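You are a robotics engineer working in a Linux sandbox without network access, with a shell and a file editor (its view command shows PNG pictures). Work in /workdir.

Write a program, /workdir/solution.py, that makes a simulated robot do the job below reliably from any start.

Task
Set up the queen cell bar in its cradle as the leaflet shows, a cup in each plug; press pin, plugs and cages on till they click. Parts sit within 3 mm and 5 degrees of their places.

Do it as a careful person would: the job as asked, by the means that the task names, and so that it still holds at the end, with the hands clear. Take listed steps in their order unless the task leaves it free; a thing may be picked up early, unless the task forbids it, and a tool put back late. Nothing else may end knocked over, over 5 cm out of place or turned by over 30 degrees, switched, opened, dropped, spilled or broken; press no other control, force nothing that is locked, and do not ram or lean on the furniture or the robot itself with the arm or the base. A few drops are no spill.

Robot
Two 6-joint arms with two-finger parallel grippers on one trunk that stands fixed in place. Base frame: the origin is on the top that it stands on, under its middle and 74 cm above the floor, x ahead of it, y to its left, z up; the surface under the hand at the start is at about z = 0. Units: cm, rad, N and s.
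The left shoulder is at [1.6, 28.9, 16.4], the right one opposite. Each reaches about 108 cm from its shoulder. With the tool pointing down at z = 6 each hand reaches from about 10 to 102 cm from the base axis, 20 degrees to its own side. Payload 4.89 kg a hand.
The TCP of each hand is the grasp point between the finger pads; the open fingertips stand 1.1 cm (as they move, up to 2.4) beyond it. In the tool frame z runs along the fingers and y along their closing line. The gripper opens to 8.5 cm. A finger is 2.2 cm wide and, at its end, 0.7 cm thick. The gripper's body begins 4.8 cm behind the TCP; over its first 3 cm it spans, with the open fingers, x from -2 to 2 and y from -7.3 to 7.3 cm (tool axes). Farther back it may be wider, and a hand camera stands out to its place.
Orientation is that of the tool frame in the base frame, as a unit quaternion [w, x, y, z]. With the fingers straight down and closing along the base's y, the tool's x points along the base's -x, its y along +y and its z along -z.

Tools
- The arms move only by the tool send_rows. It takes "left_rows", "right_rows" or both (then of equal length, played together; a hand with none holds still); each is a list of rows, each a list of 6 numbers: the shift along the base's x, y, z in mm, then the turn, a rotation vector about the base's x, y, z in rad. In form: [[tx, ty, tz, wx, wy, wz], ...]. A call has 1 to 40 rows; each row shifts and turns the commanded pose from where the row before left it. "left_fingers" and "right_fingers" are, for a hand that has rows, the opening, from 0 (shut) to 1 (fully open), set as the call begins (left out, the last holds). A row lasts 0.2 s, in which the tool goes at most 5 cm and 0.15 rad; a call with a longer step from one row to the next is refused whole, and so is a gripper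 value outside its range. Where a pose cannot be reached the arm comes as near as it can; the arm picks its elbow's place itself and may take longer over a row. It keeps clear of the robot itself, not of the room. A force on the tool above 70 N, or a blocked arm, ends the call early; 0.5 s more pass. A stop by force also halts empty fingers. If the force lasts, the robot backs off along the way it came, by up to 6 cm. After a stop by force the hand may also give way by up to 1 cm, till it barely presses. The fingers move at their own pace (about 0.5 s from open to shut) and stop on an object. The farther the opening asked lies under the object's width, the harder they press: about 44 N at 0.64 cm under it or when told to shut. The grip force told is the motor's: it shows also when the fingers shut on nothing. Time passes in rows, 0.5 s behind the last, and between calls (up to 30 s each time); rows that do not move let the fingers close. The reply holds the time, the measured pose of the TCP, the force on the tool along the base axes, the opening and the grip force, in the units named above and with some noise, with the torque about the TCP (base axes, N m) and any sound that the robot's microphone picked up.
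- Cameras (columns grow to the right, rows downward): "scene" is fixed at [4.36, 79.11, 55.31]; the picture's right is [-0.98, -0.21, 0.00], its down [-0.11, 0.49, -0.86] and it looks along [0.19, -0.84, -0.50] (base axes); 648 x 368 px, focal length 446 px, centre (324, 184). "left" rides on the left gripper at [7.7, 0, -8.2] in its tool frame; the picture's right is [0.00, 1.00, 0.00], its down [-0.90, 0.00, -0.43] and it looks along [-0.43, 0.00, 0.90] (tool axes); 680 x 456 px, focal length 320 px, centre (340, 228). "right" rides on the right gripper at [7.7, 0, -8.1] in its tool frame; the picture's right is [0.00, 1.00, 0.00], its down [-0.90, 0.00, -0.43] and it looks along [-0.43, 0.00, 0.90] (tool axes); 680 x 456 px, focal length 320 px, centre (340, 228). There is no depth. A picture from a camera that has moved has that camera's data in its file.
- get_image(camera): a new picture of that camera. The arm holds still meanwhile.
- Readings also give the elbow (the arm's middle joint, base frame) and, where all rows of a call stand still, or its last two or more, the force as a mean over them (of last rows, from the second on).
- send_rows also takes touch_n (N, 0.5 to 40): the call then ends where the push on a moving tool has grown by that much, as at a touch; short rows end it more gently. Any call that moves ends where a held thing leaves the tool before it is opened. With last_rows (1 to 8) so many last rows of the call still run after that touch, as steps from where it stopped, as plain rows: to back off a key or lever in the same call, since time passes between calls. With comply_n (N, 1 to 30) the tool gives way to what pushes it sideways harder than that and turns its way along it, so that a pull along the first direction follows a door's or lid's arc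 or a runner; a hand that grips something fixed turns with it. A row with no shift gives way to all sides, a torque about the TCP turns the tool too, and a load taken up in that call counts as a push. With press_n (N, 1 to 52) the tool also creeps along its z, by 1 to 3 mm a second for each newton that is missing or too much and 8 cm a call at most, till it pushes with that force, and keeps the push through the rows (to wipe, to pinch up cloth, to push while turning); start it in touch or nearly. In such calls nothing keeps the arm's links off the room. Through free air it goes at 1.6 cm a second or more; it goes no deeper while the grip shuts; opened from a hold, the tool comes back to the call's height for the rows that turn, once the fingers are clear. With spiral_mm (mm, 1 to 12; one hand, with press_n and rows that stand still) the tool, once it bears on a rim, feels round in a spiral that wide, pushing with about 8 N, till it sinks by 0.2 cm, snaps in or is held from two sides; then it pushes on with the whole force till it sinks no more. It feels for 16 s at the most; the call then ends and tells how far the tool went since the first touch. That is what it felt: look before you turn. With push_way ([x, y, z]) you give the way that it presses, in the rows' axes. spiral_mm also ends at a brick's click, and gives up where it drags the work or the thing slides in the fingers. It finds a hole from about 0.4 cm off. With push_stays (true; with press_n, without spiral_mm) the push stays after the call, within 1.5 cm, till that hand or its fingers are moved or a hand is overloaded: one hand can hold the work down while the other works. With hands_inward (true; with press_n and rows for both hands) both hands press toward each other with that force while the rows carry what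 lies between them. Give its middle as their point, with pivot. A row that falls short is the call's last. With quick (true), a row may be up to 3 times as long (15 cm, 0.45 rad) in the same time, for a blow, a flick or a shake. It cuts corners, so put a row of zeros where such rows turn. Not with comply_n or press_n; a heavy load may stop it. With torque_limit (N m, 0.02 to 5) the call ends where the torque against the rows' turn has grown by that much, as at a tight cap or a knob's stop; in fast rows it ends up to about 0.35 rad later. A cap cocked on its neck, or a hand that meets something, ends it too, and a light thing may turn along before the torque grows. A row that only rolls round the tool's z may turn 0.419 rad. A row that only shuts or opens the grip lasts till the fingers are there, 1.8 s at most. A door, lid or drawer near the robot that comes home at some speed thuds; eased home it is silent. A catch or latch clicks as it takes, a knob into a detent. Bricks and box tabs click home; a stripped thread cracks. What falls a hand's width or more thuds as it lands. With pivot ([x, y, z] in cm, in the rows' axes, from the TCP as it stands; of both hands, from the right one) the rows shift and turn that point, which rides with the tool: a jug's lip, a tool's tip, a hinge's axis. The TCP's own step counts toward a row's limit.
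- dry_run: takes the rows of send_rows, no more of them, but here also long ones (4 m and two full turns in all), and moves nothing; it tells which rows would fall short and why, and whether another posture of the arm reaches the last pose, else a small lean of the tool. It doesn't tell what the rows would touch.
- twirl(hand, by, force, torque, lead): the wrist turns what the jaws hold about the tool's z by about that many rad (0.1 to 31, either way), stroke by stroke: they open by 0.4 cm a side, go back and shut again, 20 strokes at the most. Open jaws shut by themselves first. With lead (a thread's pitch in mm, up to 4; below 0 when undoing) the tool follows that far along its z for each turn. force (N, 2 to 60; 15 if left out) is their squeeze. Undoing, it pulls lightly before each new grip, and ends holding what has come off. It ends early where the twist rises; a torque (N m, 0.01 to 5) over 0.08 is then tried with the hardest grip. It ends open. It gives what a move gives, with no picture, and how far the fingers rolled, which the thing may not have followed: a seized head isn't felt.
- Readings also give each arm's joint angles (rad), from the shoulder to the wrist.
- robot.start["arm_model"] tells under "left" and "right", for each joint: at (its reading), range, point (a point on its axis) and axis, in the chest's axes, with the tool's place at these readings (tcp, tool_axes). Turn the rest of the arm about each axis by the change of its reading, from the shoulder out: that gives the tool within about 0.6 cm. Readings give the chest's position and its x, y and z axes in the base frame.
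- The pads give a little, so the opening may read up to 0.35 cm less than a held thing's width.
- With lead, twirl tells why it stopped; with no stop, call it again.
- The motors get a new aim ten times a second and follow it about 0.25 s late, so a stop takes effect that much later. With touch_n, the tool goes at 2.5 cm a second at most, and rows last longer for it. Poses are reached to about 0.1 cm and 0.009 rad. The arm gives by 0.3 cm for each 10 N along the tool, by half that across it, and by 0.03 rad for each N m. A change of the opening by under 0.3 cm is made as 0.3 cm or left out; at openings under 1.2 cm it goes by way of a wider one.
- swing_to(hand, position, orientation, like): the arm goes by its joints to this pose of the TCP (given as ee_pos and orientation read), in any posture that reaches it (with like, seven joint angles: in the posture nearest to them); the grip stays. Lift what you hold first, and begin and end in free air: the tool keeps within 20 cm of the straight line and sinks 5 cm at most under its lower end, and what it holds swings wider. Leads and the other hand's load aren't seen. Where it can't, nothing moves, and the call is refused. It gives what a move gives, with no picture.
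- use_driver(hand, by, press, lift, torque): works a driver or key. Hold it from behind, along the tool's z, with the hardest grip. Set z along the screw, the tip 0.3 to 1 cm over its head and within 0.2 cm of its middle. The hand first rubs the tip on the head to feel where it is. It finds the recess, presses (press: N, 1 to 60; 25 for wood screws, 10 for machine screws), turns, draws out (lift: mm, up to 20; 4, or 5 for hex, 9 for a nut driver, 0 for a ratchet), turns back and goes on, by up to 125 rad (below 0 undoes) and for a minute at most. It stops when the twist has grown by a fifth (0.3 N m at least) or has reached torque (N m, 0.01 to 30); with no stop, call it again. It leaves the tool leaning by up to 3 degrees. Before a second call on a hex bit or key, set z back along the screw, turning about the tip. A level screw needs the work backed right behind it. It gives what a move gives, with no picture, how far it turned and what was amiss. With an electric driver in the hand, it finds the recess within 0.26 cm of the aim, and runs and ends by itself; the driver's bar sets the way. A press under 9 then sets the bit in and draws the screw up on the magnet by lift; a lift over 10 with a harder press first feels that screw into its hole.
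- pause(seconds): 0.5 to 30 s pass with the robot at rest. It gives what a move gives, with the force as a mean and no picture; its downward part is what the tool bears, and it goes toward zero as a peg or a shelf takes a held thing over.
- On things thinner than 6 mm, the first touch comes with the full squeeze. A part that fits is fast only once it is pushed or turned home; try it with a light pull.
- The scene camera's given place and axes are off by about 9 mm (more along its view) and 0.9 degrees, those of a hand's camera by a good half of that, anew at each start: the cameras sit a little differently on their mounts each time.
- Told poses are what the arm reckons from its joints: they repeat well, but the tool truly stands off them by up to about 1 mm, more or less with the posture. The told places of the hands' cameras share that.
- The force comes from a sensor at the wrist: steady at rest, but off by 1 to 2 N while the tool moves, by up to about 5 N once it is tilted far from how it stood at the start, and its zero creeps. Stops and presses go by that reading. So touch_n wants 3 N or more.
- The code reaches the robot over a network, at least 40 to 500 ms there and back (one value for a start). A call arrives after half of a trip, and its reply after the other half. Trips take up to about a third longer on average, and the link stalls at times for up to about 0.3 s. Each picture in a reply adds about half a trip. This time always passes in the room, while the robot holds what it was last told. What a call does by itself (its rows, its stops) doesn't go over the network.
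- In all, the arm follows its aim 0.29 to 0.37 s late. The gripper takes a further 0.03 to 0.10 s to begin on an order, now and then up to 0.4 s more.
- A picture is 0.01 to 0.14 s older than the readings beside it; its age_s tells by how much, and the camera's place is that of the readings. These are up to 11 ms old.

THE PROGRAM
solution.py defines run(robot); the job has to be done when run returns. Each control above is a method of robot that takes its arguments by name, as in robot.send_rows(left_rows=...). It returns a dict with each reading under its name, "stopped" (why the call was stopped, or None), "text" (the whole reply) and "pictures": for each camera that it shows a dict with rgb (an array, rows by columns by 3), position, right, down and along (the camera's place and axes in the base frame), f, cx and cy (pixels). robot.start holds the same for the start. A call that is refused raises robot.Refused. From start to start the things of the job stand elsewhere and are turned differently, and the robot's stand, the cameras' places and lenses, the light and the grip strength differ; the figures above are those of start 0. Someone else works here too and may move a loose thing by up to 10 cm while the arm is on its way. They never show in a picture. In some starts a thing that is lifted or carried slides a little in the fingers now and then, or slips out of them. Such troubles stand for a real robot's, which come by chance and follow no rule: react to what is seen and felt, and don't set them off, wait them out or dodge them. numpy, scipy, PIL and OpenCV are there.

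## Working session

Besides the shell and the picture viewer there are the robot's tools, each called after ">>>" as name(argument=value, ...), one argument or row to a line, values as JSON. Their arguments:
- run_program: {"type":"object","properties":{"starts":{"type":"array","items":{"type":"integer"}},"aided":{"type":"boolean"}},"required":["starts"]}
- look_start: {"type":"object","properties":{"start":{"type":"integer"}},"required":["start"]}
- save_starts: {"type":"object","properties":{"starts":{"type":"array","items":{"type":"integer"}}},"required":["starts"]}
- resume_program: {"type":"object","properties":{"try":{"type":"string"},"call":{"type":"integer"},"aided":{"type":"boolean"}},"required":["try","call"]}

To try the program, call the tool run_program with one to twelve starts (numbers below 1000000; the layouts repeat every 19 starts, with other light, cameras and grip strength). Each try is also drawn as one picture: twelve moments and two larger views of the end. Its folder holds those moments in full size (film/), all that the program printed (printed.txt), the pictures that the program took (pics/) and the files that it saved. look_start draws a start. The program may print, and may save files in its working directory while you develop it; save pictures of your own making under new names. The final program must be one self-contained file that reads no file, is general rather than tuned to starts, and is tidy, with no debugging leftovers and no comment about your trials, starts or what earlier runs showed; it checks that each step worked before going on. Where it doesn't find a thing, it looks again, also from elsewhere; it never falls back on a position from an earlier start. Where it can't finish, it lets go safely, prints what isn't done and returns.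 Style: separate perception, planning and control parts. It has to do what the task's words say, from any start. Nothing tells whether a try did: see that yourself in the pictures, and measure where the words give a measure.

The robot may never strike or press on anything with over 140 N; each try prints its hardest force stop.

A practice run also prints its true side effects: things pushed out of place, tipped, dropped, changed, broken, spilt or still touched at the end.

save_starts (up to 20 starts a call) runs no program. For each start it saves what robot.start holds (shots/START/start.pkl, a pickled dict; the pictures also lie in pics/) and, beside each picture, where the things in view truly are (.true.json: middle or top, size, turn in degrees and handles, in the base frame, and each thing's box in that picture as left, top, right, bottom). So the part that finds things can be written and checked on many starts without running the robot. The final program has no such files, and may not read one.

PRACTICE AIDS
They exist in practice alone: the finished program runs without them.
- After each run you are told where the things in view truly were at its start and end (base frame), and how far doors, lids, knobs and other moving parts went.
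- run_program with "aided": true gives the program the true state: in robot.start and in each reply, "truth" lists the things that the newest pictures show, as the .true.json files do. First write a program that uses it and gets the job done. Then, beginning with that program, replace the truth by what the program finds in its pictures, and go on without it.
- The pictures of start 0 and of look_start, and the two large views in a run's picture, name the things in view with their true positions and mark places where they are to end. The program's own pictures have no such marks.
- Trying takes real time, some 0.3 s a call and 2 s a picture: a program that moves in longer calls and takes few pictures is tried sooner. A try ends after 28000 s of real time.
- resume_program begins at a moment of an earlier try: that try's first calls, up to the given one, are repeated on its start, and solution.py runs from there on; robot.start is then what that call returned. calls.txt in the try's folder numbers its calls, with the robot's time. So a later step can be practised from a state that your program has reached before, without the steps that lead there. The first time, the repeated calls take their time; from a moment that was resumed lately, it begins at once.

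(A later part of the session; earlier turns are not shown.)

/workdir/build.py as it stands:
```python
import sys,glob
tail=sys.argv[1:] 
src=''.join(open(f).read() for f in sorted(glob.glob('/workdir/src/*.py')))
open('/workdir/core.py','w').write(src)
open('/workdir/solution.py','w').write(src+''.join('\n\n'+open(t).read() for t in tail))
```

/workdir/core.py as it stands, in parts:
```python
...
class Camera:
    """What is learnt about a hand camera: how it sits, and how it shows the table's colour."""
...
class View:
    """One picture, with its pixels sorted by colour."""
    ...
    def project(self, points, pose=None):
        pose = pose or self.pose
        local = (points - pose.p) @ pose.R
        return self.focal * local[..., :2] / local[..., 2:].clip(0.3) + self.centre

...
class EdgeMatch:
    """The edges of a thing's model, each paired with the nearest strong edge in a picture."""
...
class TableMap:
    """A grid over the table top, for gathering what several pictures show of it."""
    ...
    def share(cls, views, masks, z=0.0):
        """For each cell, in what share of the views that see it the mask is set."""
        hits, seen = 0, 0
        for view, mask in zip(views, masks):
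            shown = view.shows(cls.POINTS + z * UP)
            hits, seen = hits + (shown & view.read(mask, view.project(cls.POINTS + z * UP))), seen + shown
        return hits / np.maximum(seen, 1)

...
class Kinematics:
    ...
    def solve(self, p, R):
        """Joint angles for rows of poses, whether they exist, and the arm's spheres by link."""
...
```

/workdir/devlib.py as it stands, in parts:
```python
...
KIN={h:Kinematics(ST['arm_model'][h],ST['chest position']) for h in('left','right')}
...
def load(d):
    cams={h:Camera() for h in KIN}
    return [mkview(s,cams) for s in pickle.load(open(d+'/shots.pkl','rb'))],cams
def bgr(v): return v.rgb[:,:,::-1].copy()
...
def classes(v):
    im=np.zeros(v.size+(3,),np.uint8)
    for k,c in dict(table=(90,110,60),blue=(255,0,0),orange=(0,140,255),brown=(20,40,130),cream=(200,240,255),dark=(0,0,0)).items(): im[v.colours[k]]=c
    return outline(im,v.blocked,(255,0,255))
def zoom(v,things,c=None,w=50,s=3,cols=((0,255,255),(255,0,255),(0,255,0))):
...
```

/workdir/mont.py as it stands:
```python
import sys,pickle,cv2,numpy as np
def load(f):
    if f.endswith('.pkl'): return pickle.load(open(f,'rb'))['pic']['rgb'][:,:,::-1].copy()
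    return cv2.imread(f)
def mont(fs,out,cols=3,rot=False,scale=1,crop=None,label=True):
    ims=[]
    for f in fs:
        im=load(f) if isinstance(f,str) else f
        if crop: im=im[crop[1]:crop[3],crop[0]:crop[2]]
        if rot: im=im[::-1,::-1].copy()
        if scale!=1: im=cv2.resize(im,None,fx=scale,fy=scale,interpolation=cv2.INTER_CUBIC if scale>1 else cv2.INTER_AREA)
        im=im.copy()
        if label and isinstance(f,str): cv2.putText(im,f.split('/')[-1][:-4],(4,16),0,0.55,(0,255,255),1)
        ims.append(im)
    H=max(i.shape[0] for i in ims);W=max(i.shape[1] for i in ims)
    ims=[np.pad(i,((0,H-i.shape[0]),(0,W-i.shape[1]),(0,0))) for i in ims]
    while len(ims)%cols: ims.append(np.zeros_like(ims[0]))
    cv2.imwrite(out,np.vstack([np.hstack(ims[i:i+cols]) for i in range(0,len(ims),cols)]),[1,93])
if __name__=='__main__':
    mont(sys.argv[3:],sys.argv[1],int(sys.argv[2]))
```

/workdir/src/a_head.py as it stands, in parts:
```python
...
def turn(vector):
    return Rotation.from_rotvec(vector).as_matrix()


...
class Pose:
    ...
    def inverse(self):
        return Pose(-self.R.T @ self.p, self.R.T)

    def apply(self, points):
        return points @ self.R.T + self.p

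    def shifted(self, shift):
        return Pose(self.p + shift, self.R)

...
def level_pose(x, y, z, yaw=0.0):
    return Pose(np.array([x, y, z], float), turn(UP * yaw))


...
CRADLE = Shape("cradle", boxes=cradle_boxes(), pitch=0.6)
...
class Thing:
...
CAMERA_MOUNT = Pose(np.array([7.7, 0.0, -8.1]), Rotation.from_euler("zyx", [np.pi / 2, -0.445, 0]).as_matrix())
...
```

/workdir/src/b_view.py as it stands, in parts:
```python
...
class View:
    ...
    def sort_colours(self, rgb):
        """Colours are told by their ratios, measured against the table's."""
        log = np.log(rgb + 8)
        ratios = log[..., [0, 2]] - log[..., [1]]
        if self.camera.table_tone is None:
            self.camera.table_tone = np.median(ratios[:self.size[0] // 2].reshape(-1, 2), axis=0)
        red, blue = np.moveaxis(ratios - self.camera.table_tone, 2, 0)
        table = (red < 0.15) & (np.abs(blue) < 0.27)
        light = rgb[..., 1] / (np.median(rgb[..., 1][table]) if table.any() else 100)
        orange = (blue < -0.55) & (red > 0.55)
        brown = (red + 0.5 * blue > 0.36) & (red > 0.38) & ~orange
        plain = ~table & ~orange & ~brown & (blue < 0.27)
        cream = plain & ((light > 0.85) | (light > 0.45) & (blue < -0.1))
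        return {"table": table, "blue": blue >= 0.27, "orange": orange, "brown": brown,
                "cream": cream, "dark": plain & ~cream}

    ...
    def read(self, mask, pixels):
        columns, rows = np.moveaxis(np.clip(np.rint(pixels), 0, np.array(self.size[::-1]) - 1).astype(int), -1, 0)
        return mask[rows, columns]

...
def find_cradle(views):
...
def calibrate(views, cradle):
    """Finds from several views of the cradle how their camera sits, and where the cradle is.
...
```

>>> run_program(
  starts=[0,1,3,4,5,6,7,9,10],
  aided=true,
)

```text
start 0: the program crashed; ended at 44 s after 30 calls; force stops 0; side effects: none; picture: runs/013_start0/film.png
truly, at the start (base frame, cm): cell bar middle [21.9, -23.5, 0.9], turned 77.0 degrees; cell cup middle [48.3, 0.6, 0.9], turned -151.0 degrees; cell cup middle [47.1, 9.3, 0.9], turned 25.0 degrees; cell cup middle [20.2, 26.3, 0.9], turned -109.0 degrees; cell cup middle [29.5, 31.5, 0.9], turned 136.0 degrees; cup plug middle [17.1, 4.7, 1.1], turned 133.0 degrees; queen cage middle [51.1, -25.8, 1.5], turned -92.0 degrees; cup plug middle [29.3, 35.8, 1.1], turned -63.0 degrees; queen cage middle [32.6, -23.8, 1.5], turned -165.0 degrees; cup plug middle [15.9, 31.4, 1.1], turned 176.0 degrees; queen cage middle [58.0, -29.9, 1.5], turned -69.0 degrees; cup plug middle [43.4, 16.0, 1.1], turned -178.0 degrees; queen cage middle [27.4, -46.1, 1.5], turned -34.0 degrees; year pin middle [41.7, -35.8, 0.8], turned -63.0 degrees; leaflet middle [65.7, -0.8, 13.3], turned -85.0 degrees
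truly, at the end (base frame, cm): cell bar middle [21.9, -23.5, 0.9], turned 77.0 degrees; cell cup middle [48.3, 0.6, 0.9], turned -151.0 degrees; cell cup middle [47.1, 9.3, 0.9], turned 25.0 degrees; cell cup middle [20.2, 26.3, 0.9], turned -109.0 degrees; cell cup middle [29.5, 31.5, 0.9], turned 136.0 degrees; cup plug middle [17.1, 4.7, 1.1], turned 133.0 degrees; queen cage middle [51.1, -25.8, 1.5], turned -92.0 degrees; cup plug middle [29.3, 35.8, 1.1], turned -63.0 degrees; queen cage middle [32.6, -23.8, 1.5], turned -165.0 degrees; cup plug middle [15.9, 31.4, 1.1], turned 176.0 degrees; queen cage middle [58.0, -29.9, 1.5], turned -69.0 degrees; cup plug middle [43.4, 16.0, 1.1], turned -178.0 degrees; queen cage middle [27.4, -46.1, 1.5], turned -34.0 degrees; year pin middle [41.7, -35.8, 0.8], turned -63.0 degrees; leaflet middle [65.7, -0.8, 13.3], turned -85.0 degrees
Traceback (most recent call last):
  File "solution.py", line 908, in run
    cal(A['right'],c); travel(A['right'],A['right'].rest_pose); cal(A['left'],c)
    ~~~^^^^^^^^^^^^^^
  File "solution.py", line 898, in cal
    p=c.apply(np.array([e*m,0,2]))-al*d+R@CAMERA_MOUNT.R[:,1]*2
      ^^^^^^^
AttributeError: 'NoneType' object has no attribute 'apply'

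start 1: the program ran to its end; ended at 107 s after 79 calls; force stops 0; side effects: none; picture: runs/013_start1/film.png
truly, at the start (base frame, cm): cell bar middle [12.4, -19.2, 0.9], turned -163.0 degrees; cell cup middle [23.7, -0.8, 0.9], turned -51.0 degrees; cell cup middle [35.3, 13.5, 0.9], turned -173.0 degrees; cell cup middle [30.1, -22.3, 0.9], turned 59.0 degrees; cell cup middle [34.5, 21.2, 0.9], turned 53.0 degrees; cup plug middle [47.2, 19.4, 1.1], turned -22.0 degrees; queen cage middle [46.9, -44.6, 1.5], turned 159.0 degrees; cup plug middle [31.7, -13.8, 1.1], turned 36.0 degrees; queen cage middle [19.0, -30.2, 1.5], turned 70.0 degrees; cup plug middle [47.3, -2.1, 1.1], turned -142.0 degrees; queen cage middle [48.9, -57.2, 1.5], turned -11.0 degrees; cup plug middle [46.8, -28.5, 1.1], turned -84.0 degrees; queen cage middle [33.6, -38.4, 1.5], turned -19.0 degrees; year pin middle [20.4, -44.1, 0.8], turned -69.0 degrees; leaflet middle [66.0, -15.2, 13.3], turned -86.0 degrees
truly, at the end (base frame, cm): cell bar middle [12.4, -19.2, 0.9], turned -163.0 degrees; cell cup middle [23.7, -0.8, 0.9], turned -51.0 degrees; cell cup middle [35.3, 13.5, 0.9], turned -173.0 degrees; cell cup middle [30.1, -22.3, 0.9], turned 59.0 degrees; cell cup middle [34.5, 21.2, 0.9], turned 53.0 degrees; cup plug middle [47.2, 19.4, 1.1], turned -22.0 degrees; queen cage middle [46.9, -44.6, 1.5], turned 159.0 degrees; cup plug middle [31.7, -13.8, 1.1], turned 36.0 degrees; queen cage middle [19.0, -30.2, 1.5], turned 70.0 degrees; cup plug middle [47.3, -2.1, 1.1], turned -142.0 degrees; queen cage middle [48.9, -57.2, 1.5], turned -11.0 degrees; cup plug middle [46.8, -28.5, 1.1], turned -84.0 degrees; queen cage middle [33.6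, -38.4, 1.5], turned -19.0 degrees; year pin middle [20.4, -44.1, 0.8], turned -69.0 degrees; leaflet middle [66.0, -15.2, 13.3], turned -86.0 degrees
NO ROUTE left [ 38.29920731 -36.93825055   7.12137696]

start 3: the program ran to its end; ended at 117 s after 82 calls; force stops 0; side effects: none; picture: runs/013_start3/film.png
truly, at the start (base frame, cm): cell bar middle [43.5, -24.4, 0.9], turned -90.0 degrees; cell cup middle [42.9, 27.3, 0.9], turned 112.0 degrees; queen cage middle [33.0, -30.6, 1.5], turned 57.0 degrees; cup plug middle [52.0, 37.5, 1.1], turned -162.0 degrees; queen cage middle [10.4, -10.6, 1.5], turned -150.0 degrees; queen cage middle [35.3, -48.1, 1.5], turned 115.0 degrees; cup plug middle [43.9, -3.6, 1.1], turned 8.0 degrees; queen cage middle [19.3, -25.8, 1.5], turned 83.0 degrees; leaflet middle [58.5, -8.9, 13.3], turned -87.0 degrees
truly, at the end (base frame, cm): cell bar middle [43.5, -24.4, 0.9], turned -90.0 degrees; cell cup middle [24.9, 21.4, 0.9], turned -162.0 degrees; cell cup middle [12.9, 11.0, 0.9], turned 135.0 degrees; cell cup middle [23.8, 1.9, 0.9], turned -137.0 degrees; cup plug middle [2.7, 12.4, 1.1], turned 78.0 degrees; queen cage middle [33.0, -30.6, 1.5], turned 57.0 degrees; queen cage middle [10.4, -10.6, 1.5], turned -150.0 degrees; cup plug middle [29.2, 25.5, 1.1], turned 119.0 degrees; queen cage middle [35.3, -48.1, 1.5], turned 115.0 degrees; cup plug middle [43.9, -3.6, 1.1], turned 8.0 degrees; queen cage middle [19.3, -25.8, 1.5], turned 83.0 degrees; year pin middle [25.8, -6.4, 0.8], turned 173.0 degrees; leaflet middle [58.5, -8.9, 13.3], turned -87.0 degrees

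start 4: the program ran to its end; ended at 93 s after 74 calls; force stops 0; side effects: none; picture: runs/013_start4/film.png
truly, at the start (base frame, cm): cell bar middle [22.6, -12.1, 0.9], turned 62.0 degrees; cell cup middle [55.7, 19.1, 0.9], turned 100.0 degrees; cup plug middle [24.7, 5.6, 1.1], turned -41.0 degrees; queen cage middle [44.3, -16.1, 1.5], turned 60.0 degrees; cup plug middle [30.2, 9.2, 1.1], turned 129.0 degrees; queen cage middle [31.1, -44.3, 1.5], turned 159.0 degrees; cup plug middle [38.0, 25.7, 1.1], turned 116.0 degrees; queen cage middle [43.1, -28.8, 1.5], turned 12.0 degrees; cup plug middle [23.4, 15.5, 1.1], turned -111.0 degrees; queen cage middle [45.5, -38.7, 1.5], turned 172.0 degrees; year pin middle [24.9, -32.8, 0.8], turned -72.0 degrees; leaflet middle [63.9, -19.5, 13.3], turned -96.0 degrees; top bar middle [49.9, 50.5, 0.9], turned -90.0 degrees; top bar middle [44.6, 50.5, 0.9], turned -90.0 degrees; top bar middle [39.3, 50.5, 0.9], turned -90.0 degrees; bottom bar middle [34.0, 51.0, 0.5], turned -90.0 degrees
truly, at the end (base frame, cm): cell bar middle [22.6, -12.1, 0.9], turned 62.0 degrees; cell cup middle [16.6, 8.1, 0.9], turned -32.0 degrees; cup plug middle [24.7, 5.6, 1.1], turned -41.0 degrees; queen cage middle [44.3, -16.1, 1.5], turned 60.0 degrees; cup plug middle [30.2, 9.2, 1.1], turned 129.0 degrees; queen cage middle [31.1, -44.3, 1.5], turned 159.0 degrees; cup plug middle [38.0, 25.7, 1.1], turned 116.0 degrees; queen cage middle [43.1, -28.8, 1.5], turned 12.0 degrees; cup plug middle [23.4, 15.5, 1.1], turned -111.0 degrees; queen cage middle [45.5, -38.7, 1.5], turned 172.0 degrees; year pin middle [24.9, -32.8, 0.8], turned -72.0 degrees; leaflet middle [63.9, -19.5, 13.3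], turned -96.0 degrees
NO ROUTE left [ 38.03411793 -26.44404042   7.12137696]

start 5: the program crashed; ended at 34 s after 30 calls; force stops 0; side effects: none; picture: runs/013_start5/film.png
truly, at the start (base frame, cm): cell bar middle [23.5, 5.4, 0.9], turned 79.0 degrees; cell cup middle [41.5, 5.1, 0.9], turned -69.0 degrees; cell cup middle [13.8, 21.1, 0.9], turned 59.0 degrees; cell cup middle [15.7, 27.4, 0.9], turned 10.0 degrees; cell cup middle [17.4, 16.1, 0.9], turned -94.0 degrees; cup plug middle [43.6, 31.0, 1.1], turned 52.0 degrees; queen cage middle [31.8, -34.2, 1.5], turned -110.0 degrees; cup plug middle [26.2, 31.0, 1.1], turned -150.0 degrees; queen cage middle [19.8, -17.3, 1.5], turned -5.0 degrees; cup plug middle [47.2, 22.5, 1.1], turned -116.0 degrees; queen cage middle [8.4, -6.7, 1.5], turned 84.0 degrees; cup plug middle [14.9, 3.6, 1.1], turned 111.0 degrees; queen cage middle [38.2, -25.1, 1.5], turned 18.0 degrees; year pin middle [18.1, -28.7, 0.8], turned 107.0 degrees; leaflet middle [57.6, -3.1, 13.3], turned -98.0 degrees
truly, at the end (base frame, cm): cell bar middle [23.5, 5.4, 0.9], turned 79.0 degrees; cell cup middle [41.5, 5.1, 0.9], turned -69.0 degrees; cell cup middle [13.8, 21.1, 0.9], turned 59.0 degrees; cell cup middle [15.7, 27.4, 0.9], turned 10.0 degrees; cell cup middle [17.4, 16.1, 0.9], turned -94.0 degrees; cup plug middle [43.6, 31.0, 1.1], turned 52.0 degrees; queen cage middle [31.8, -34.2, 1.5], turned -110.0 degrees; cup plug middle [26.2, 31.0, 1.1], turned -150.0 degrees; queen cage middle [19.8, -17.3, 1.5], turned -5.0 degrees; cup plug middle [47.2, 22.5, 1.1], turned -116.0 degrees; queen cage middle [8.4, -6.7, 1.5], turned 84.0 degrees; cup plug middle [14.9, 3.6, 1.1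], turned 111.0 degrees; queen cage middle [38.2, -25.1, 1.5], turned 18.0 degrees; year pin middle [18.1, -28.7, 0.8], turned 107.0 degrees; leaflet middle [57.6, -3.1, 13.3], turned -98.0 degrees
Traceback (most recent call last):
  File "solution.py", line 908, in run
    cal(A['right'],c); travel(A['right'],A['right'].rest_pose); cal(A['left'],c)
    ~~~^^^^^^^^^^^^^^
  File "solution.py", line 898, in cal
    p=c.apply(np.array([e*m,0,2]))-al*d+R@CAMERA_MOUNT.R[:,1]*2
      ^^^^^^^
AttributeError: 'NoneType' object has no attribute 'apply'

start 6: the program crashed; ended at 33 s after 30 calls; force stops 0; side effects: none; picture: runs/013_start6/film.png
truly, at the start (base frame, cm): cell bar middle [20.1, 0.2, 0.9], turned -98.0 degrees; cell cup middle [49.0, -3.6, 0.9], turned -100.0 degrees; cell cup middle [33.9, 45.2, 0.9], turned 152.0 degrees; cell cup middle [26.1, 20.4, 0.9], turned -174.0 degrees; cell cup middle [32.8, 40.6, 0.9], turned -162.0 degrees; cup plug middle [49.1, 24.9, 1.1], turned -51.0 degrees; queen cage middle [28.6, -11.0, 1.5], turned -110.0 degrees; cup plug middle [44.6, 26.0, 1.1], turned 12.0 degrees; queen cage middle [38.5, -23.5, 1.5], turned 51.0 degrees; cup plug middle [37.4, 22.5, 1.1], turned 95.0 degrees; queen cage middle [25.9, -43.5, 1.5], turned 161.0 degrees; cup plug middle [47.1, 12.3, 1.1], turned -55.0 degrees; queen cage middle [49.6, -20.2, 1.5], turned -94.0 degrees; year pin middle [42.6, -14.9, 0.8], turned -18.0 degrees; leaflet middle [64.7, 6.6, 13.3], turned -95.0 degrees
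truly, at the end (base frame, cm): cell bar middle [20.1, 0.2, 0.9], turned -98.0 degrees; cell cup middle [49.0, -3.6, 0.9], turned -100.0 degrees; cell cup middle [33.9, 45.2, 0.9], turned 152.0 degrees; cell cup middle [26.1, 20.4, 0.9], turned -174.0 degrees; cell cup middle [32.8, 40.6, 0.9], turned -162.0 degrees; cup plug middle [49.1, 24.9, 1.1], turned -51.0 degrees; queen cage middle [28.6, -11.0, 1.5], turned -110.0 degrees; cup plug middle [44.6, 26.0, 1.1], turned 12.0 degrees; queen cage middle [38.5, -23.5, 1.5], turned 51.0 degrees; cup plug middle [37.4, 22.5, 1.1], turned 95.0 degrees; queen cage middle [25.9, -43.5, 1.5], turned 161.0 degrees; cup plug middle [47.1, 12.3, 1.1], turned -55.0 degrees; queen cage middle [49.6, -20.2, 1.5], turned -94.0 degrees; year pin middle [42.6, -14.9, 0.8], turned -18.0 degrees; leaflet middle [64.7, 6.6, 13.3], turned -95.0 degrees
Traceback (most recent call last):
  File "solution.py", line 908, in run
    cal(A['right'],c); travel(A['right'],A['right'].rest_pose); cal(A['left'],c)
    ~~~^^^^^^^^^^^^^^
  File "solution.py", line 898, in cal
    p=c.apply(np.array([e*m,0,2]))-al*d+R@CAMERA_MOUNT.R[:,1]*2
      ^^^^^^^
AttributeError: 'NoneType' object has no attribute 'apply'

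start 7: the program ran to its end; ended at 116 s after 74 calls; force stops 0; side effects: none; picture: runs/013_start7/film.png
truly, at the start (base frame, cm): cell bar middle [22.2, 19.7, 0.9], turned -100.0 degrees; cell cup middle [54.0, -8.7, 0.9], turned -116.0 degrees; cell cup middle [46.1, 4.1, 0.9], turned 126.0 degrees; cell cup middle [48.1, -1.0, 0.9], turned 98.0 degrees; cup plug middle [34.9, 25.4, 1.1], turned 143.0 degrees; queen cage middle [21.0, -11.1, 1.5], turned 29.0 degrees; cup plug middle [30.6, 1.9, 1.1], turned 93.0 degrees; queen cage middle [51.7, -16.3, 1.5], turned 134.0 degrees; cup plug middle [45.3, 32.3, 1.1], turned 29.0 degrees; queen cage middle [44.3, -7.2, 1.5], turned 64.0 degrees; cup plug middle [30.1, -18.9, 1.1], turned 163.0 degrees; queen cage middle [36.9, -41.6, 1.5], turned 167.0 degrees; year pin middle [50.8, -38.1, 0.8], turned 92.0 degrees; leaflet middle [68.1, -12.6, 13.3], turned -89.0 degrees; top bar middle [49.9, 50.5, 0.9], turned -90.0 degrees; top bar middle [44.6, 50.5, 0.9], turned -90.0 degrees
truly, at the end (base frame, cm): cell bar middle [22.2, 19.7, 0.9], turned -100.0 degrees; cell cup middle [54.0, -8.7, 0.9], turned -116.0 degrees; cell cup middle [48.1, -1.0, 0.9], turned 98.0 degrees; cup plug middle [34.9, 25.4, 1.1], turned 143.0 degrees; queen cage middle [21.0, -11.1, 1.5], turned 29.0 degrees; cup plug middle [30.6, 1.9, 1.1], turned 93.0 degrees; queen cage middle [51.7, -16.3, 1.5], turned 134.0 degrees; cup plug middle [45.3, 32.3, 1.1], turned 29.0 degrees; queen cage middle [43.4, -15.1, 1.5], turned 169.0 degrees; cup plug middle [30.1, -18.9, 1.1], turned 163.0 degrees; queen cage middle [36.9, -41.6, 1.5], turned 167.0 degrees; year pin middle [50.8, -38.1, 0.8],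 turned 92.0 degrees; leaflet middle [68.1, -12.6, 13.3], turned -89.0 degrees
NO ROUTE left [ 38.22899781 -27.12637216   7.12137696]

start 9: the program crashed; ended at 36 s after 30 calls; force stops 0; side effects: none; picture: runs/013_start9/film.png
truly, at the start (base frame, cm): cell bar middle [13.9, -3.5, 0.9], turned -111.0 degrees; cell cup middle [46.0, 27.0, 0.9], turned -30.0 degrees; cell cup middle [50.5, -6.4, 0.9], turned 101.0 degrees; cup plug middle [27.1, 41.5, 1.1], turned 136.0 degrees; queen cage middle [50.3, -24.1, 1.5], turned 2.0 degrees; cup plug middle [53.0, 28.3, 1.1], turned -177.0 degrees; queen cage middle [20.1, -30.0, 1.5], turned 158.0 degrees; cup plug middle [35.8, 35.3, 1.1], turned 175.0 degrees; queen cage middle [46.0, 12.6, 1.5], turned 38.0 degrees; cup plug middle [32.1, 20.9, 1.1], turned -127.0 degrees; queen cage middle [41.5, -20.9, 1.5], turned -80.0 degrees; year pin middle [42.6, -13.8, 0.8], turned -151.0 degrees; leaflet middle [66.8, 8.9, 13.3], turned -90.0 degrees
truly, at the end (base frame, cm): cell cup middle [46.0, 27.0, 0.9], turned -30.0 degrees; cell cup middle [50.5, -6.4, 0.9], turned 101.0 degrees; queen cage middle [50.3, -24.1, 1.5], turned 2.0 degrees; cup plug middle [53.0, 28.3, 1.1], turned -177.0 degrees; cup plug middle [35.8, 35.3, 1.1], turned 175.0 degrees; queen cage middle [46.0, 12.6, 1.5], turned 38.0 degrees; cup plug middle [32.1, 20.9, 1.1], turned -127.0 degrees; queen cage middle [41.5, -20.9, 1.5], turned -80.0 degrees; year pin middle [42.6, -13.8, 0.8], turned -151.0 degrees; leaflet middle [66.8, 8.9, 13.3], turned -90.0 degrees
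Traceback (most recent call last):
  File "solution.py", line 908, in run
    cal(A['right'],c); travel(A['right'],A['right'].rest_pose); cal(A['left'],c)
    ~~~^^^^^^^^^^^^^^
  File "solution.py", line 898, in cal
    p=c.apply(np.array([e*m,0,2]))-al*d+R@CAMERA_MOUNT.R[:,1]*2
      ^^^^^^^
AttributeError: 'NoneType' object has no attribute 'apply'

start 10: the program ran to its end; ended at 108 s after 82 calls; force stops 0; side effects: none; picture: runs/013_start10/film.png
truly, at the start (base frame, cm): cell bar middle [11.0, -20.7, 0.9], turned 132.0 degrees; cell cup middle [40.1, 9.4, 0.9], turned 72.0 degrees; cell cup middle [43.1, 4.5, 0.9], turned 1.0 degrees; cup plug middle [17.6, 8.4, 1.1], turned -81.0 degrees; queen cage middle [42.2, -16.4, 1.5], turned 139.0 degrees; cup plug middle [43.7, 26.9, 1.1], turned -74.0 degrees; queen cage middle [22.6, -40.1, 1.5], turned 10.0 degrees; cup plug middle [24.3, 35.0, 1.1], turned -89.0 degrees; queen cage middle [31.2, -24.8, 1.5], turned -104.0 degrees; cup plug middle [21.7, -5.3, 1.1], turned 76.0 degrees; queen cage middle [39.9, -2.1, 1.5], turned 43.0 degrees; year pin middle [26.3, -14.6, 0.8], turned 155.0 degrees; leaflet middle [60.2, -10.9, 13.3], turned -93.0 degrees; top bar middle [44.9, 55.5, 0.9], turned -90.0 degrees
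truly, at the end (base frame, cm): cell bar middle [11.0, -20.7, 0.9], turned 132.0 degrees; cell cup middle [22.9, 19.1, 0.9], turned -161.0 degrees; cell cup middle [28.5, 25.6, 0.9], turned -96.0 degrees; cell cup middle [43.1, 4.5, 0.9], turned 1.0 degrees; cup plug middle [17.6, 8.4, 1.1], turned -81.0 degrees; queen cage middle [42.2, -16.4, 1.5], turned 139.0 degrees; queen cage middle [22.6, -40.1, 1.5], turned 10.0 degrees; cup plug middle [24.3, 35.0, 1.1], turned -89.0 degrees; queen cage middle [31.2, -24.8, 1.5], turned -104.0 degrees; cup plug middle [21.7, -5.3, 1.1], turned 76.0 degrees; queen cage middle [39.9, -2.1, 1.5], turned 43.0 degrees; year pin middle [26.3, -14.6, 0.8], turned 155.0 degrees; leaflet middle [60.2, -10.9, 13.3], turned -93.0 degrees
```

```bash
cd /workdir; cat > t1.py <<'E'
from devlib import *
ims=[]
for st in (0,5,6,9):
    cams={h:Camera() for h in KIN}; V=[]
    for f in sorted(glob.glob(f'runs/013_start{st}/pics/0*.png')):
        if '/000_' in f: continue
        j=json.load(open(f[:-3]+'json')); j['rgb']=cv2.imread(f)[:,:,::-1].copy(); h='left' if 'left' in f else 'right'
        if 'f' not in j: print(j.keys()); 
        R=np.column_stack([j['right'],j['down'],j['along']])
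        v=View(j,cams[h],Pose(np.array(j['position']),R)@CAMERA_MOUNT.inverse(),8.5,np.zeros((0,4))); v.rgb=j['rgb']; V.append(v)
    print([c.table_tone for c in cams.values()])
    sh=TableMap.share(V,[v.colours['brown'] for v in V],1.2)
    ims+=[cv2.resize(np.dstack([(sh*255).astype(np.uint8)]*3),(680,456)),bgr(V[0]),classes(V[2])]
mont(ims,'v/m.jpg',3,scale=.6)
E
python t1.py
```

```text
[array([-0.197, -0.109], dtype=float32), array([ 0.031, -0.135], dtype=float32)]
[array([-0.141, -0.091], dtype=float32), array([-0.105, -0.089], dtype=float32)]
[array([-0.187, -0.113], dtype=float32), array([-0.071, -0.166], dtype=float32)]
[array([-0.233, -0.06 ], dtype=float32), array([-0.051, -0.091], dtype=float32)]
```

View /workdir/v/m.jpg

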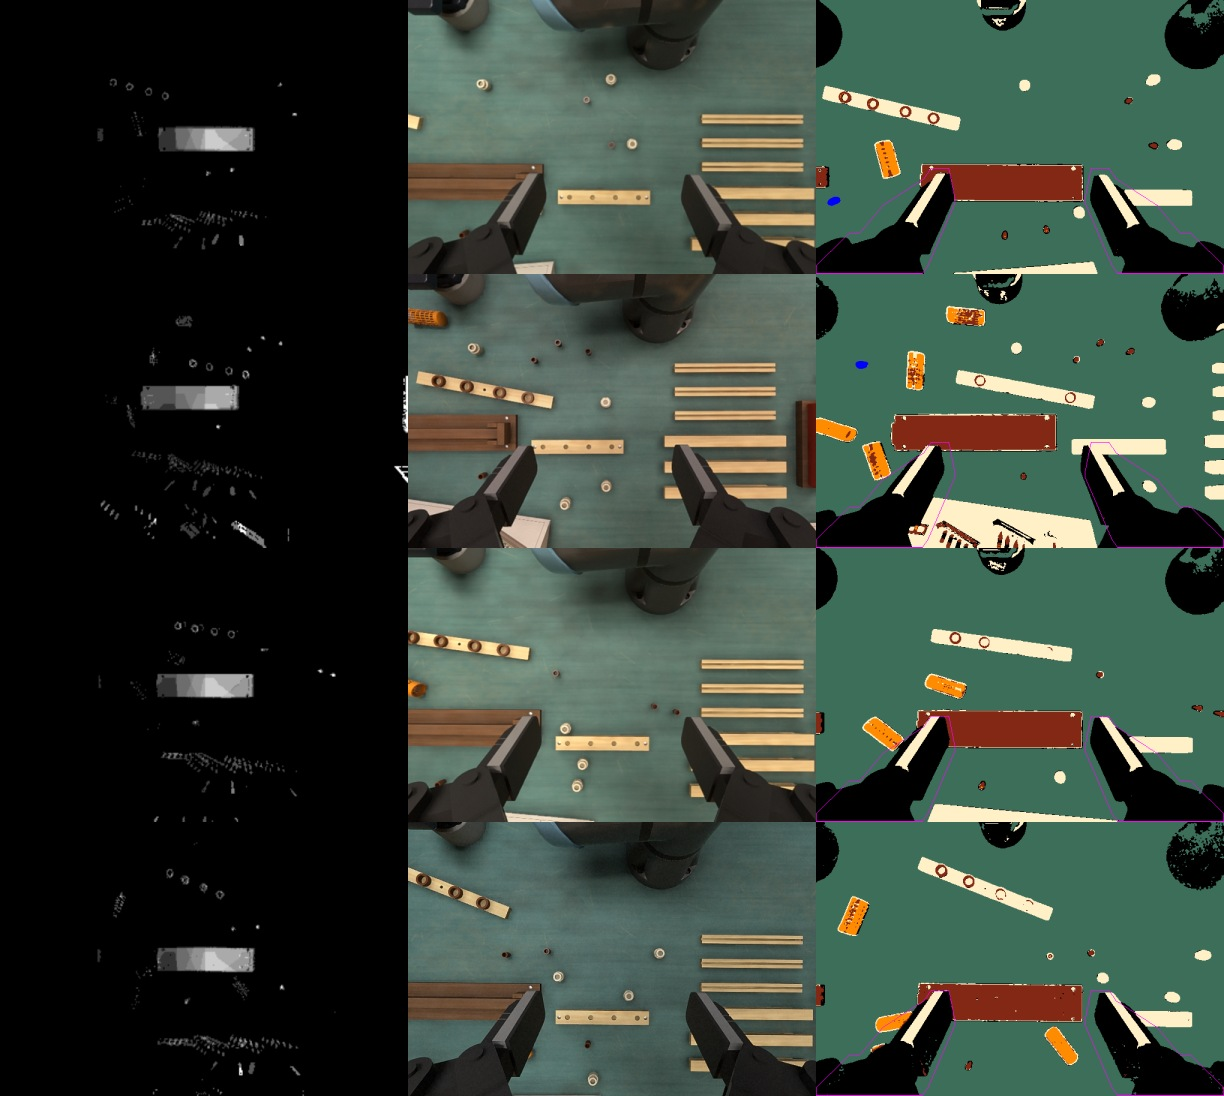

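```bash
cd /workdir; python - <<'E'
s=open('src/b_view.py').read()
s=s.replace('''            self.camera.table_tone = np.median(ratios[:self.size[0] // 2].reshape(-1, 2), axis=0)
''','''            lit = ratios[rgb[..., 1] > 0.8 * np.median(rgb[..., 1])]
            self.camera.table_tone = np.median(lit[lit[:, 0] < np.percentile(lit[:, 0], 10) + 0.08], axis=0)
''')
open('src/b_view.py','w').write(s)
E
python build.py; cat > t1.py <<'E'
from devlib import *
ims=[]
for st in (1,3,4,7,10):
    V,cams=load(f'runs/013_start{st}')
    c=find_cradle([v for v in V if v.tag=='survey']); print(st,c.p,np.degrees(c.yaw),[c.table_tone for c in cams.values()])
    for h in cams:
        W=[v for v in V if v.tag=='cal' and v.hand==h]
        t=time.time(); p,q=calibrate(W,c)
        print(' ',h,p.p,np.degrees(p.yaw).round(3),round(q,2),cams[h].correction.p,Rotation.from_matrix(cams[h].correction.R).as_rotvec()*1000,abs(calibrate.offsets).max(0),round(time.time()-t,1))
        if st==3 and h=='left': ims=[zoom(v,[Thing(CRADLE,p)],(340,228),228,1.4) for v in W[:6]]
mont(ims,'v/m.jpg',3)
E
python t1.py
```

```text
1 [ 37.523 -20.669   0.   ] 90.19354434388582 [array([-0.195, -0.106], dtype=float32), array([-0.231, -0.077], dtype=float32)]
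  left [ 37.463 -19.907   0.   ] 89.87 0.79 [0.818 0.676 0.575] [-4.323 -5.828  5.315] [0.019 0.003 0.008] 0.3
  right [ 37.548 -19.944   0.   ] 90.125 0.71 [-0.215 -0.479  0.487] [-3.372  8.138  6.713] [0.013 0.022 0.01 ] 0.3
3 [32.461 -4.738  0.   ] 89.33563864022014 [array([-0.215, -0.039], dtype=float32), array([-0.233, -0.034], dtype=float32)]
  left [32.459 -5.004  0.   ] 89.878 0.81 [-0.041 -0.364  0.274] [-1.715 -0.014  4.022] [0.025 0.012 0.015] 0.3
  right [32.541 -4.926  0.   ] 90.074 0.79 [-0.844  0.024  0.457] [-1.221  3.218  7.411] [0.009 0.006 0.007] 0.3
4 [37.461 -9.804  0.   ] 89.81136362634032 [array([-0.226, -0.077], dtype=float32), array([-0.261, -0.041], dtype=float32)]
  left [ 37.524 -10.001   0.   ] 89.915 0.78 [-0.757  0.137  0.351] [6.286 6.275 1.398] [0.014 0.008 0.01 ] 0.3
  right [ 37.516 -10.042   0.   ] 90.042 0.78 [ 0.275  0.571 -0.678] [0.708 2.995 1.514] [0.012 0.007 0.005] 0.3
7 [ 37.579 -10.536   0.   ] 90.29402559518421 [array([-0.224, -0.016], dtype=float32), array([-0.243, -0.045], dtype=float32)]
  left [37.451 -9.999  0.   ] 89.782 0.83 [ 0.429  0.27  -0.892] [ 3.316 -1.742  6.531] [0.014 0.008 0.006] 0.3
  right [37.416 -9.999  0.   ] 90.071 0.79 [ 0.04  -0.369 -1.278] [-6.016  9.267 -4.866] [0.017 0.008 0.004] 0.3
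10 [32.546 -5.418  0.   ] 88.55960610848173 [array([-0.318,  0.005], dtype=float32), array([-0.251, -0.054], dtype=float32)]
  left [32.531 -5.004  0.   ] 89.872 0.8 [ 0.491 -0.116  0.142] [4.464 0.797 9.775] [0.013 0.015 0.011] 0.3
  right [32.511 -4.997  0.   ] 89.952 0.81 [0.187 0.568 0.318] [ 6.592  5.096 -3.012] [0.02  0.021 0.012] 0.3
```

View /workdir/v/m.jpg

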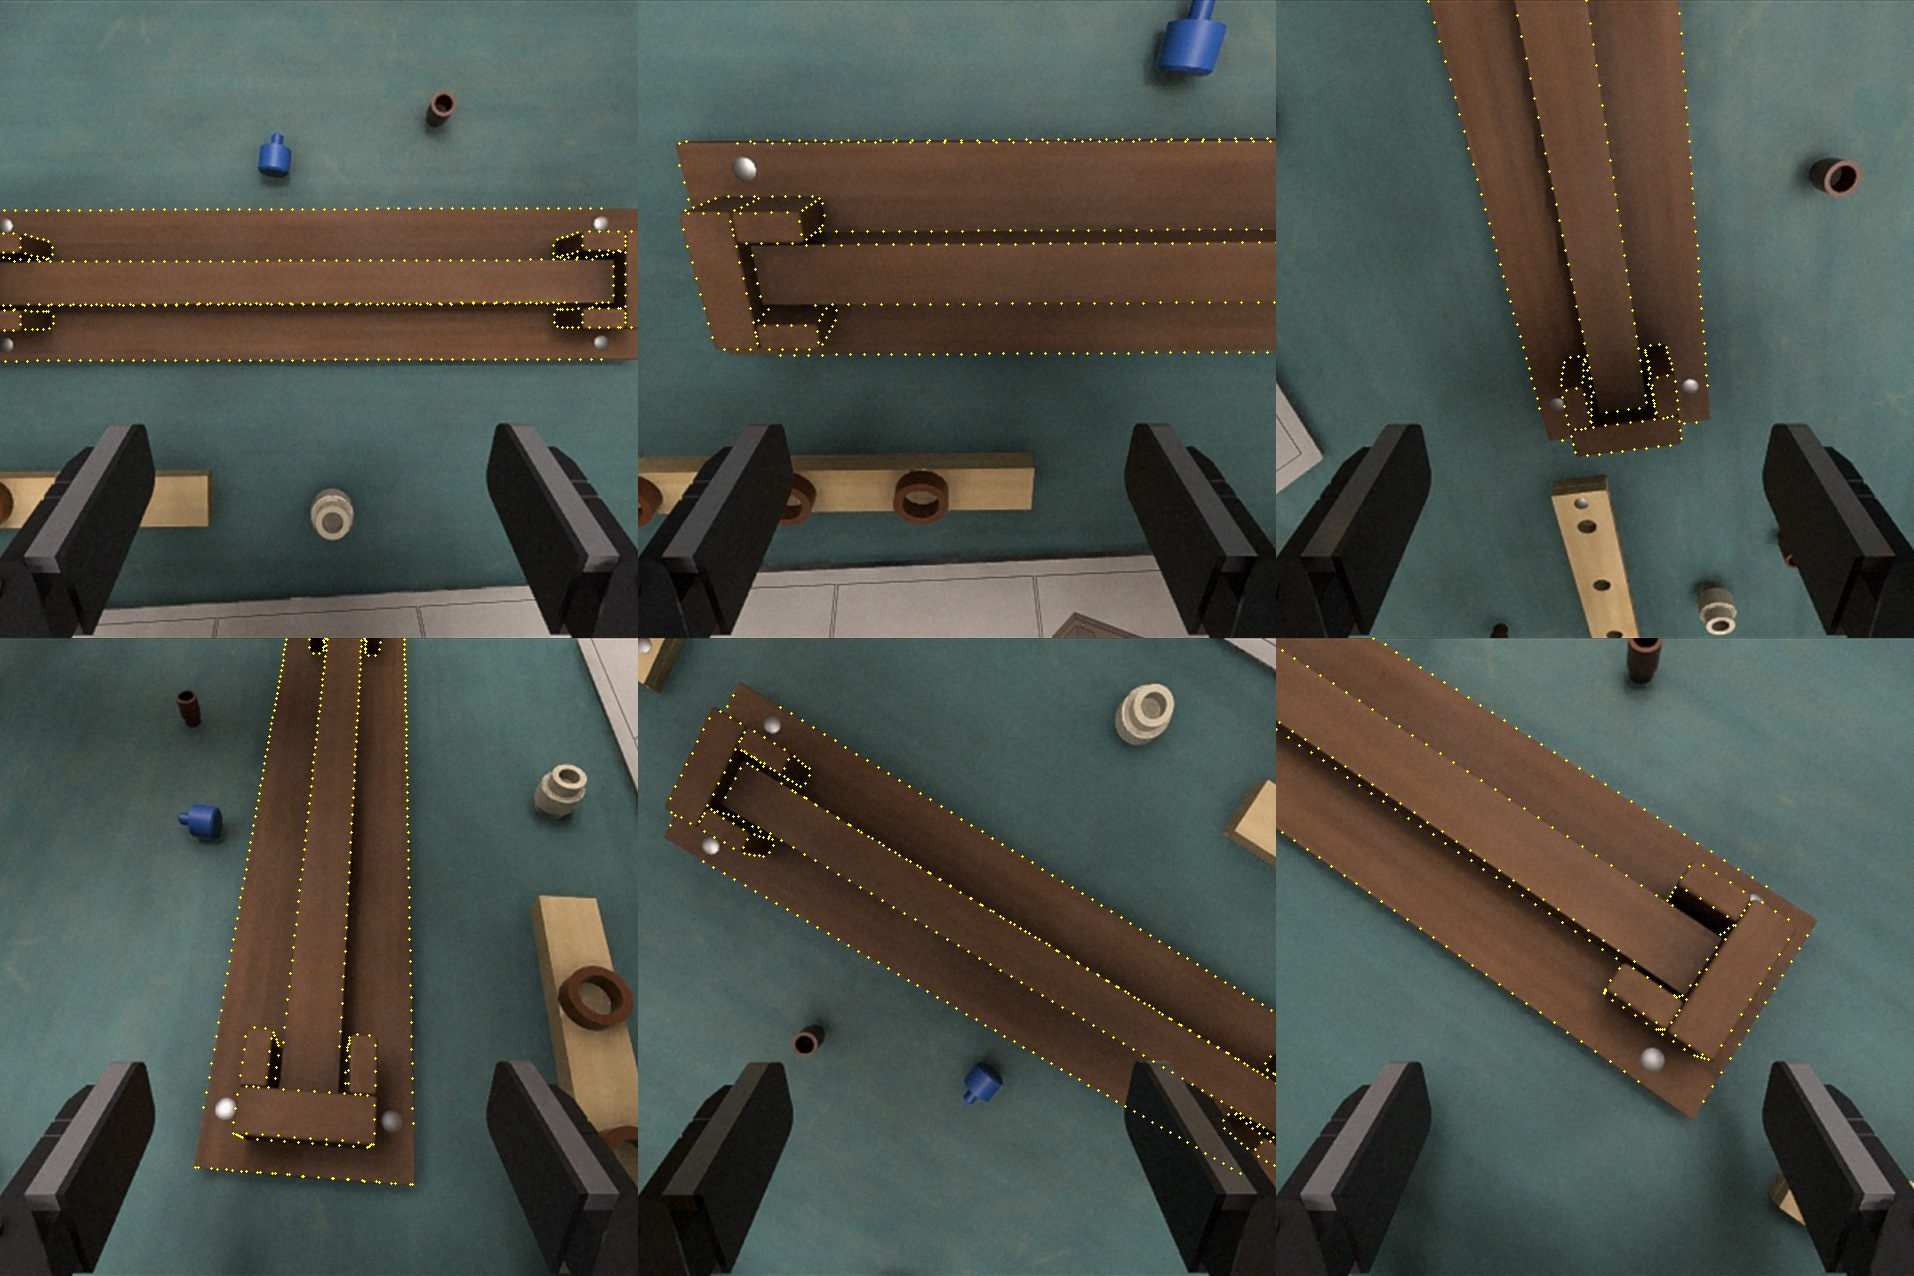

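```bash
cd /workdir; cat > fit_dims.py <<'E'
from devlib import *
kx=np.array([0,12.63,14.56,15.95,17]); ky=np.array([0,1,1.31,2.17,3.8]); kz=np.array([0,1,2.6,3.45])
def warp(P,d):
    return np.c_[np.sign(P[:,0])*np.interp(abs(P[:,0]),kx,kx+np.r_[0,d[:4]]),np.sign(P[:,1])*np.interp(abs(P[:,1]),ky,ky+np.r_[0,d[4:8]]),np.interp(P[:,2],kz,kz+d[8:12])]
sets=[]
for st in (1,3,4,7,10):
    V,cams=load(f'runs/013_start{st}'); c=find_cradle([v for v in V if v.tag=='survey'])
    for h in cams:
        W=[v for v in V if v.tag=='cal' and v.hand==h]; p,q=calibrate(W,c)
        M=[EdgeMatch(v,Thing(CRADLE,p.shifted(-o)),2.5,v.blocked) for v,o in zip(W,calibrate.offsets)]
        sets.append((M,np.r_[p.p[:2],p.yaw,cams[h].correction.p,Rotation.from_matrix(cams[h].correction.R).as_rotvec(),np.zeros(3*len(W))]))
def err(M,y,d):
    pose=level_pose(y[0],y[1],0,y[2]); cor=Pose(y[3:6],turn(y[6:9])); o=[]
    for m,off in zip(M,y[9:].reshape(-1,3)):
        px=m.view.project(pose.apply(warp(m.points,d)),(m.view.told@cor).shifted(off)); px=(px-m.view.centre)*(1+d[12])+m.view.centre+d[13:15]
        o.append(((px-m.found)*m.normals).sum(1)*m.weights)
    return np.concatenate(o)
for so in (.01,.003):
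  d=np.zeros(15); Y=[y.copy() for M,y in sets]; sd=np.array([1]*12+[1e-6,1e-6,1e-6])
  for it in range(8):
    H=np.diag(sd**-2.); g=d/sd**2; keep=[]; ee=[]
    for (M,_),y in zip(sets,Y):
        e=err(M,y,d); w=1/(1+(e/.4)**2); ee.append(e)
        A=np.column_stack([(err(M,y+s,d)-e)/1e-4 for s in 1e-4*np.eye(len(y))]); B=np.column_stack([(err(M,y,d+s)-e)/1e-4 for s in 1e-4*np.eye(15)])
        pr=np.r_[[1e-4]*3,[3]*3,[7000]*3,[so**-2]*(len(y)-9)]; Ha=np.linalg.inv(A.T*w@A+np.diag(pr)); ga=A.T@(w*e)+pr*y*(np.arange(len(y))>2); C=A.T*w@B
        H+=B.T*w@B-C.T@Ha@C; g+=B.T@(w*e)-C.T@Ha@ga; keep.append((Ha,ga,C))
    dd=-np.linalg.solve(H,g); d+=dd
    for y,(Ha,ga,C) in zip(Y,keep): y-=Ha@(ga+C@dd)
  print(kx[1:]+d[:4],ky[1:]+d[4:8],kz+d[8:12],d[12:],np.median(abs(np.concatenate(ee))))
  for y,(M,y0) in zip(Y,sets): print(y[:2],np.degrees(y[2]).round(2),y[3:6]-y0[3:6],abs(y[9:]).max().round(3))
E
python fit_dims.py
```

```text
[12.617 14.535 15.953 16.961] [0.989 1.297 2.16  3.778] [0.203 0.938 2.536 3.365] [-0.  0. -0.] 0.16974494582951247
[ 37.469 -19.908] 89.96 [-0.006 -0.024  0.136] 0.012
[ 37.555 -19.952] 90.04 [-0.008 -0.016  0.137] 0.013
[32.466 -4.99 ] 89.95 [ 0.009 -0.007  0.136] 0.015
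[32.547 -4.934] 89.99 [-0.007 -0.005  0.138] 0.015
[ 37.529 -10.006] 89.98 [ 0.004 -0.027  0.139] 0.011
[ 37.521 -10.051] 89.97 [-0.014 -0.013  0.137] 0.008
[ 37.456 -10.009] 89.87 [-0.012 -0.035  0.144] 0.01
[ 37.422 -10.012] 90.01 [-0.008 -0.014  0.14 ] 0.021
[32.538 -4.996] 89.95 [ 0.003 -0.017  0.136] 0.007
[32.518 -5.008] 89.86 [-0.011 -0.012  0.14 ] 0.014
[12.618 14.533 15.95  16.962] [0.989 1.298 2.159 3.779] [0.223 0.931 2.531 3.362] [ 0.  0. -0.] 0.19175880795068043
[ 37.469 -19.908] 89.95 [-0.006 -0.031  0.14 ] 0.003
[ 37.56  -19.951] 90.0 [-0.016 -0.016  0.15 ] 0.003
[32.465 -4.988] 89.94 [ 0.018 -0.012  0.139] 0.004
[32.549 -4.933] 89.95 [-0.016 -0.014  0.14 ] 0.003
[ 37.53  -10.004] 90.0 [ 0.011 -0.022  0.145] 0.003
[ 37.523 -10.05 ] 89.95 [-0.019 -0.026  0.141] 0.001
[ 37.455 -10.013] 89.85 [-0.015 -0.053  0.149] 0.002
[ 37.423 -10.015] 89.98 [-0.024 -0.046  0.141] 0.004
[32.54  -4.995] 89.96 [ 0.003 -0.001  0.145] 0.001
[32.518 -5.005] 89.86 [-0.019  0.002  0.15 ] 0.003
```

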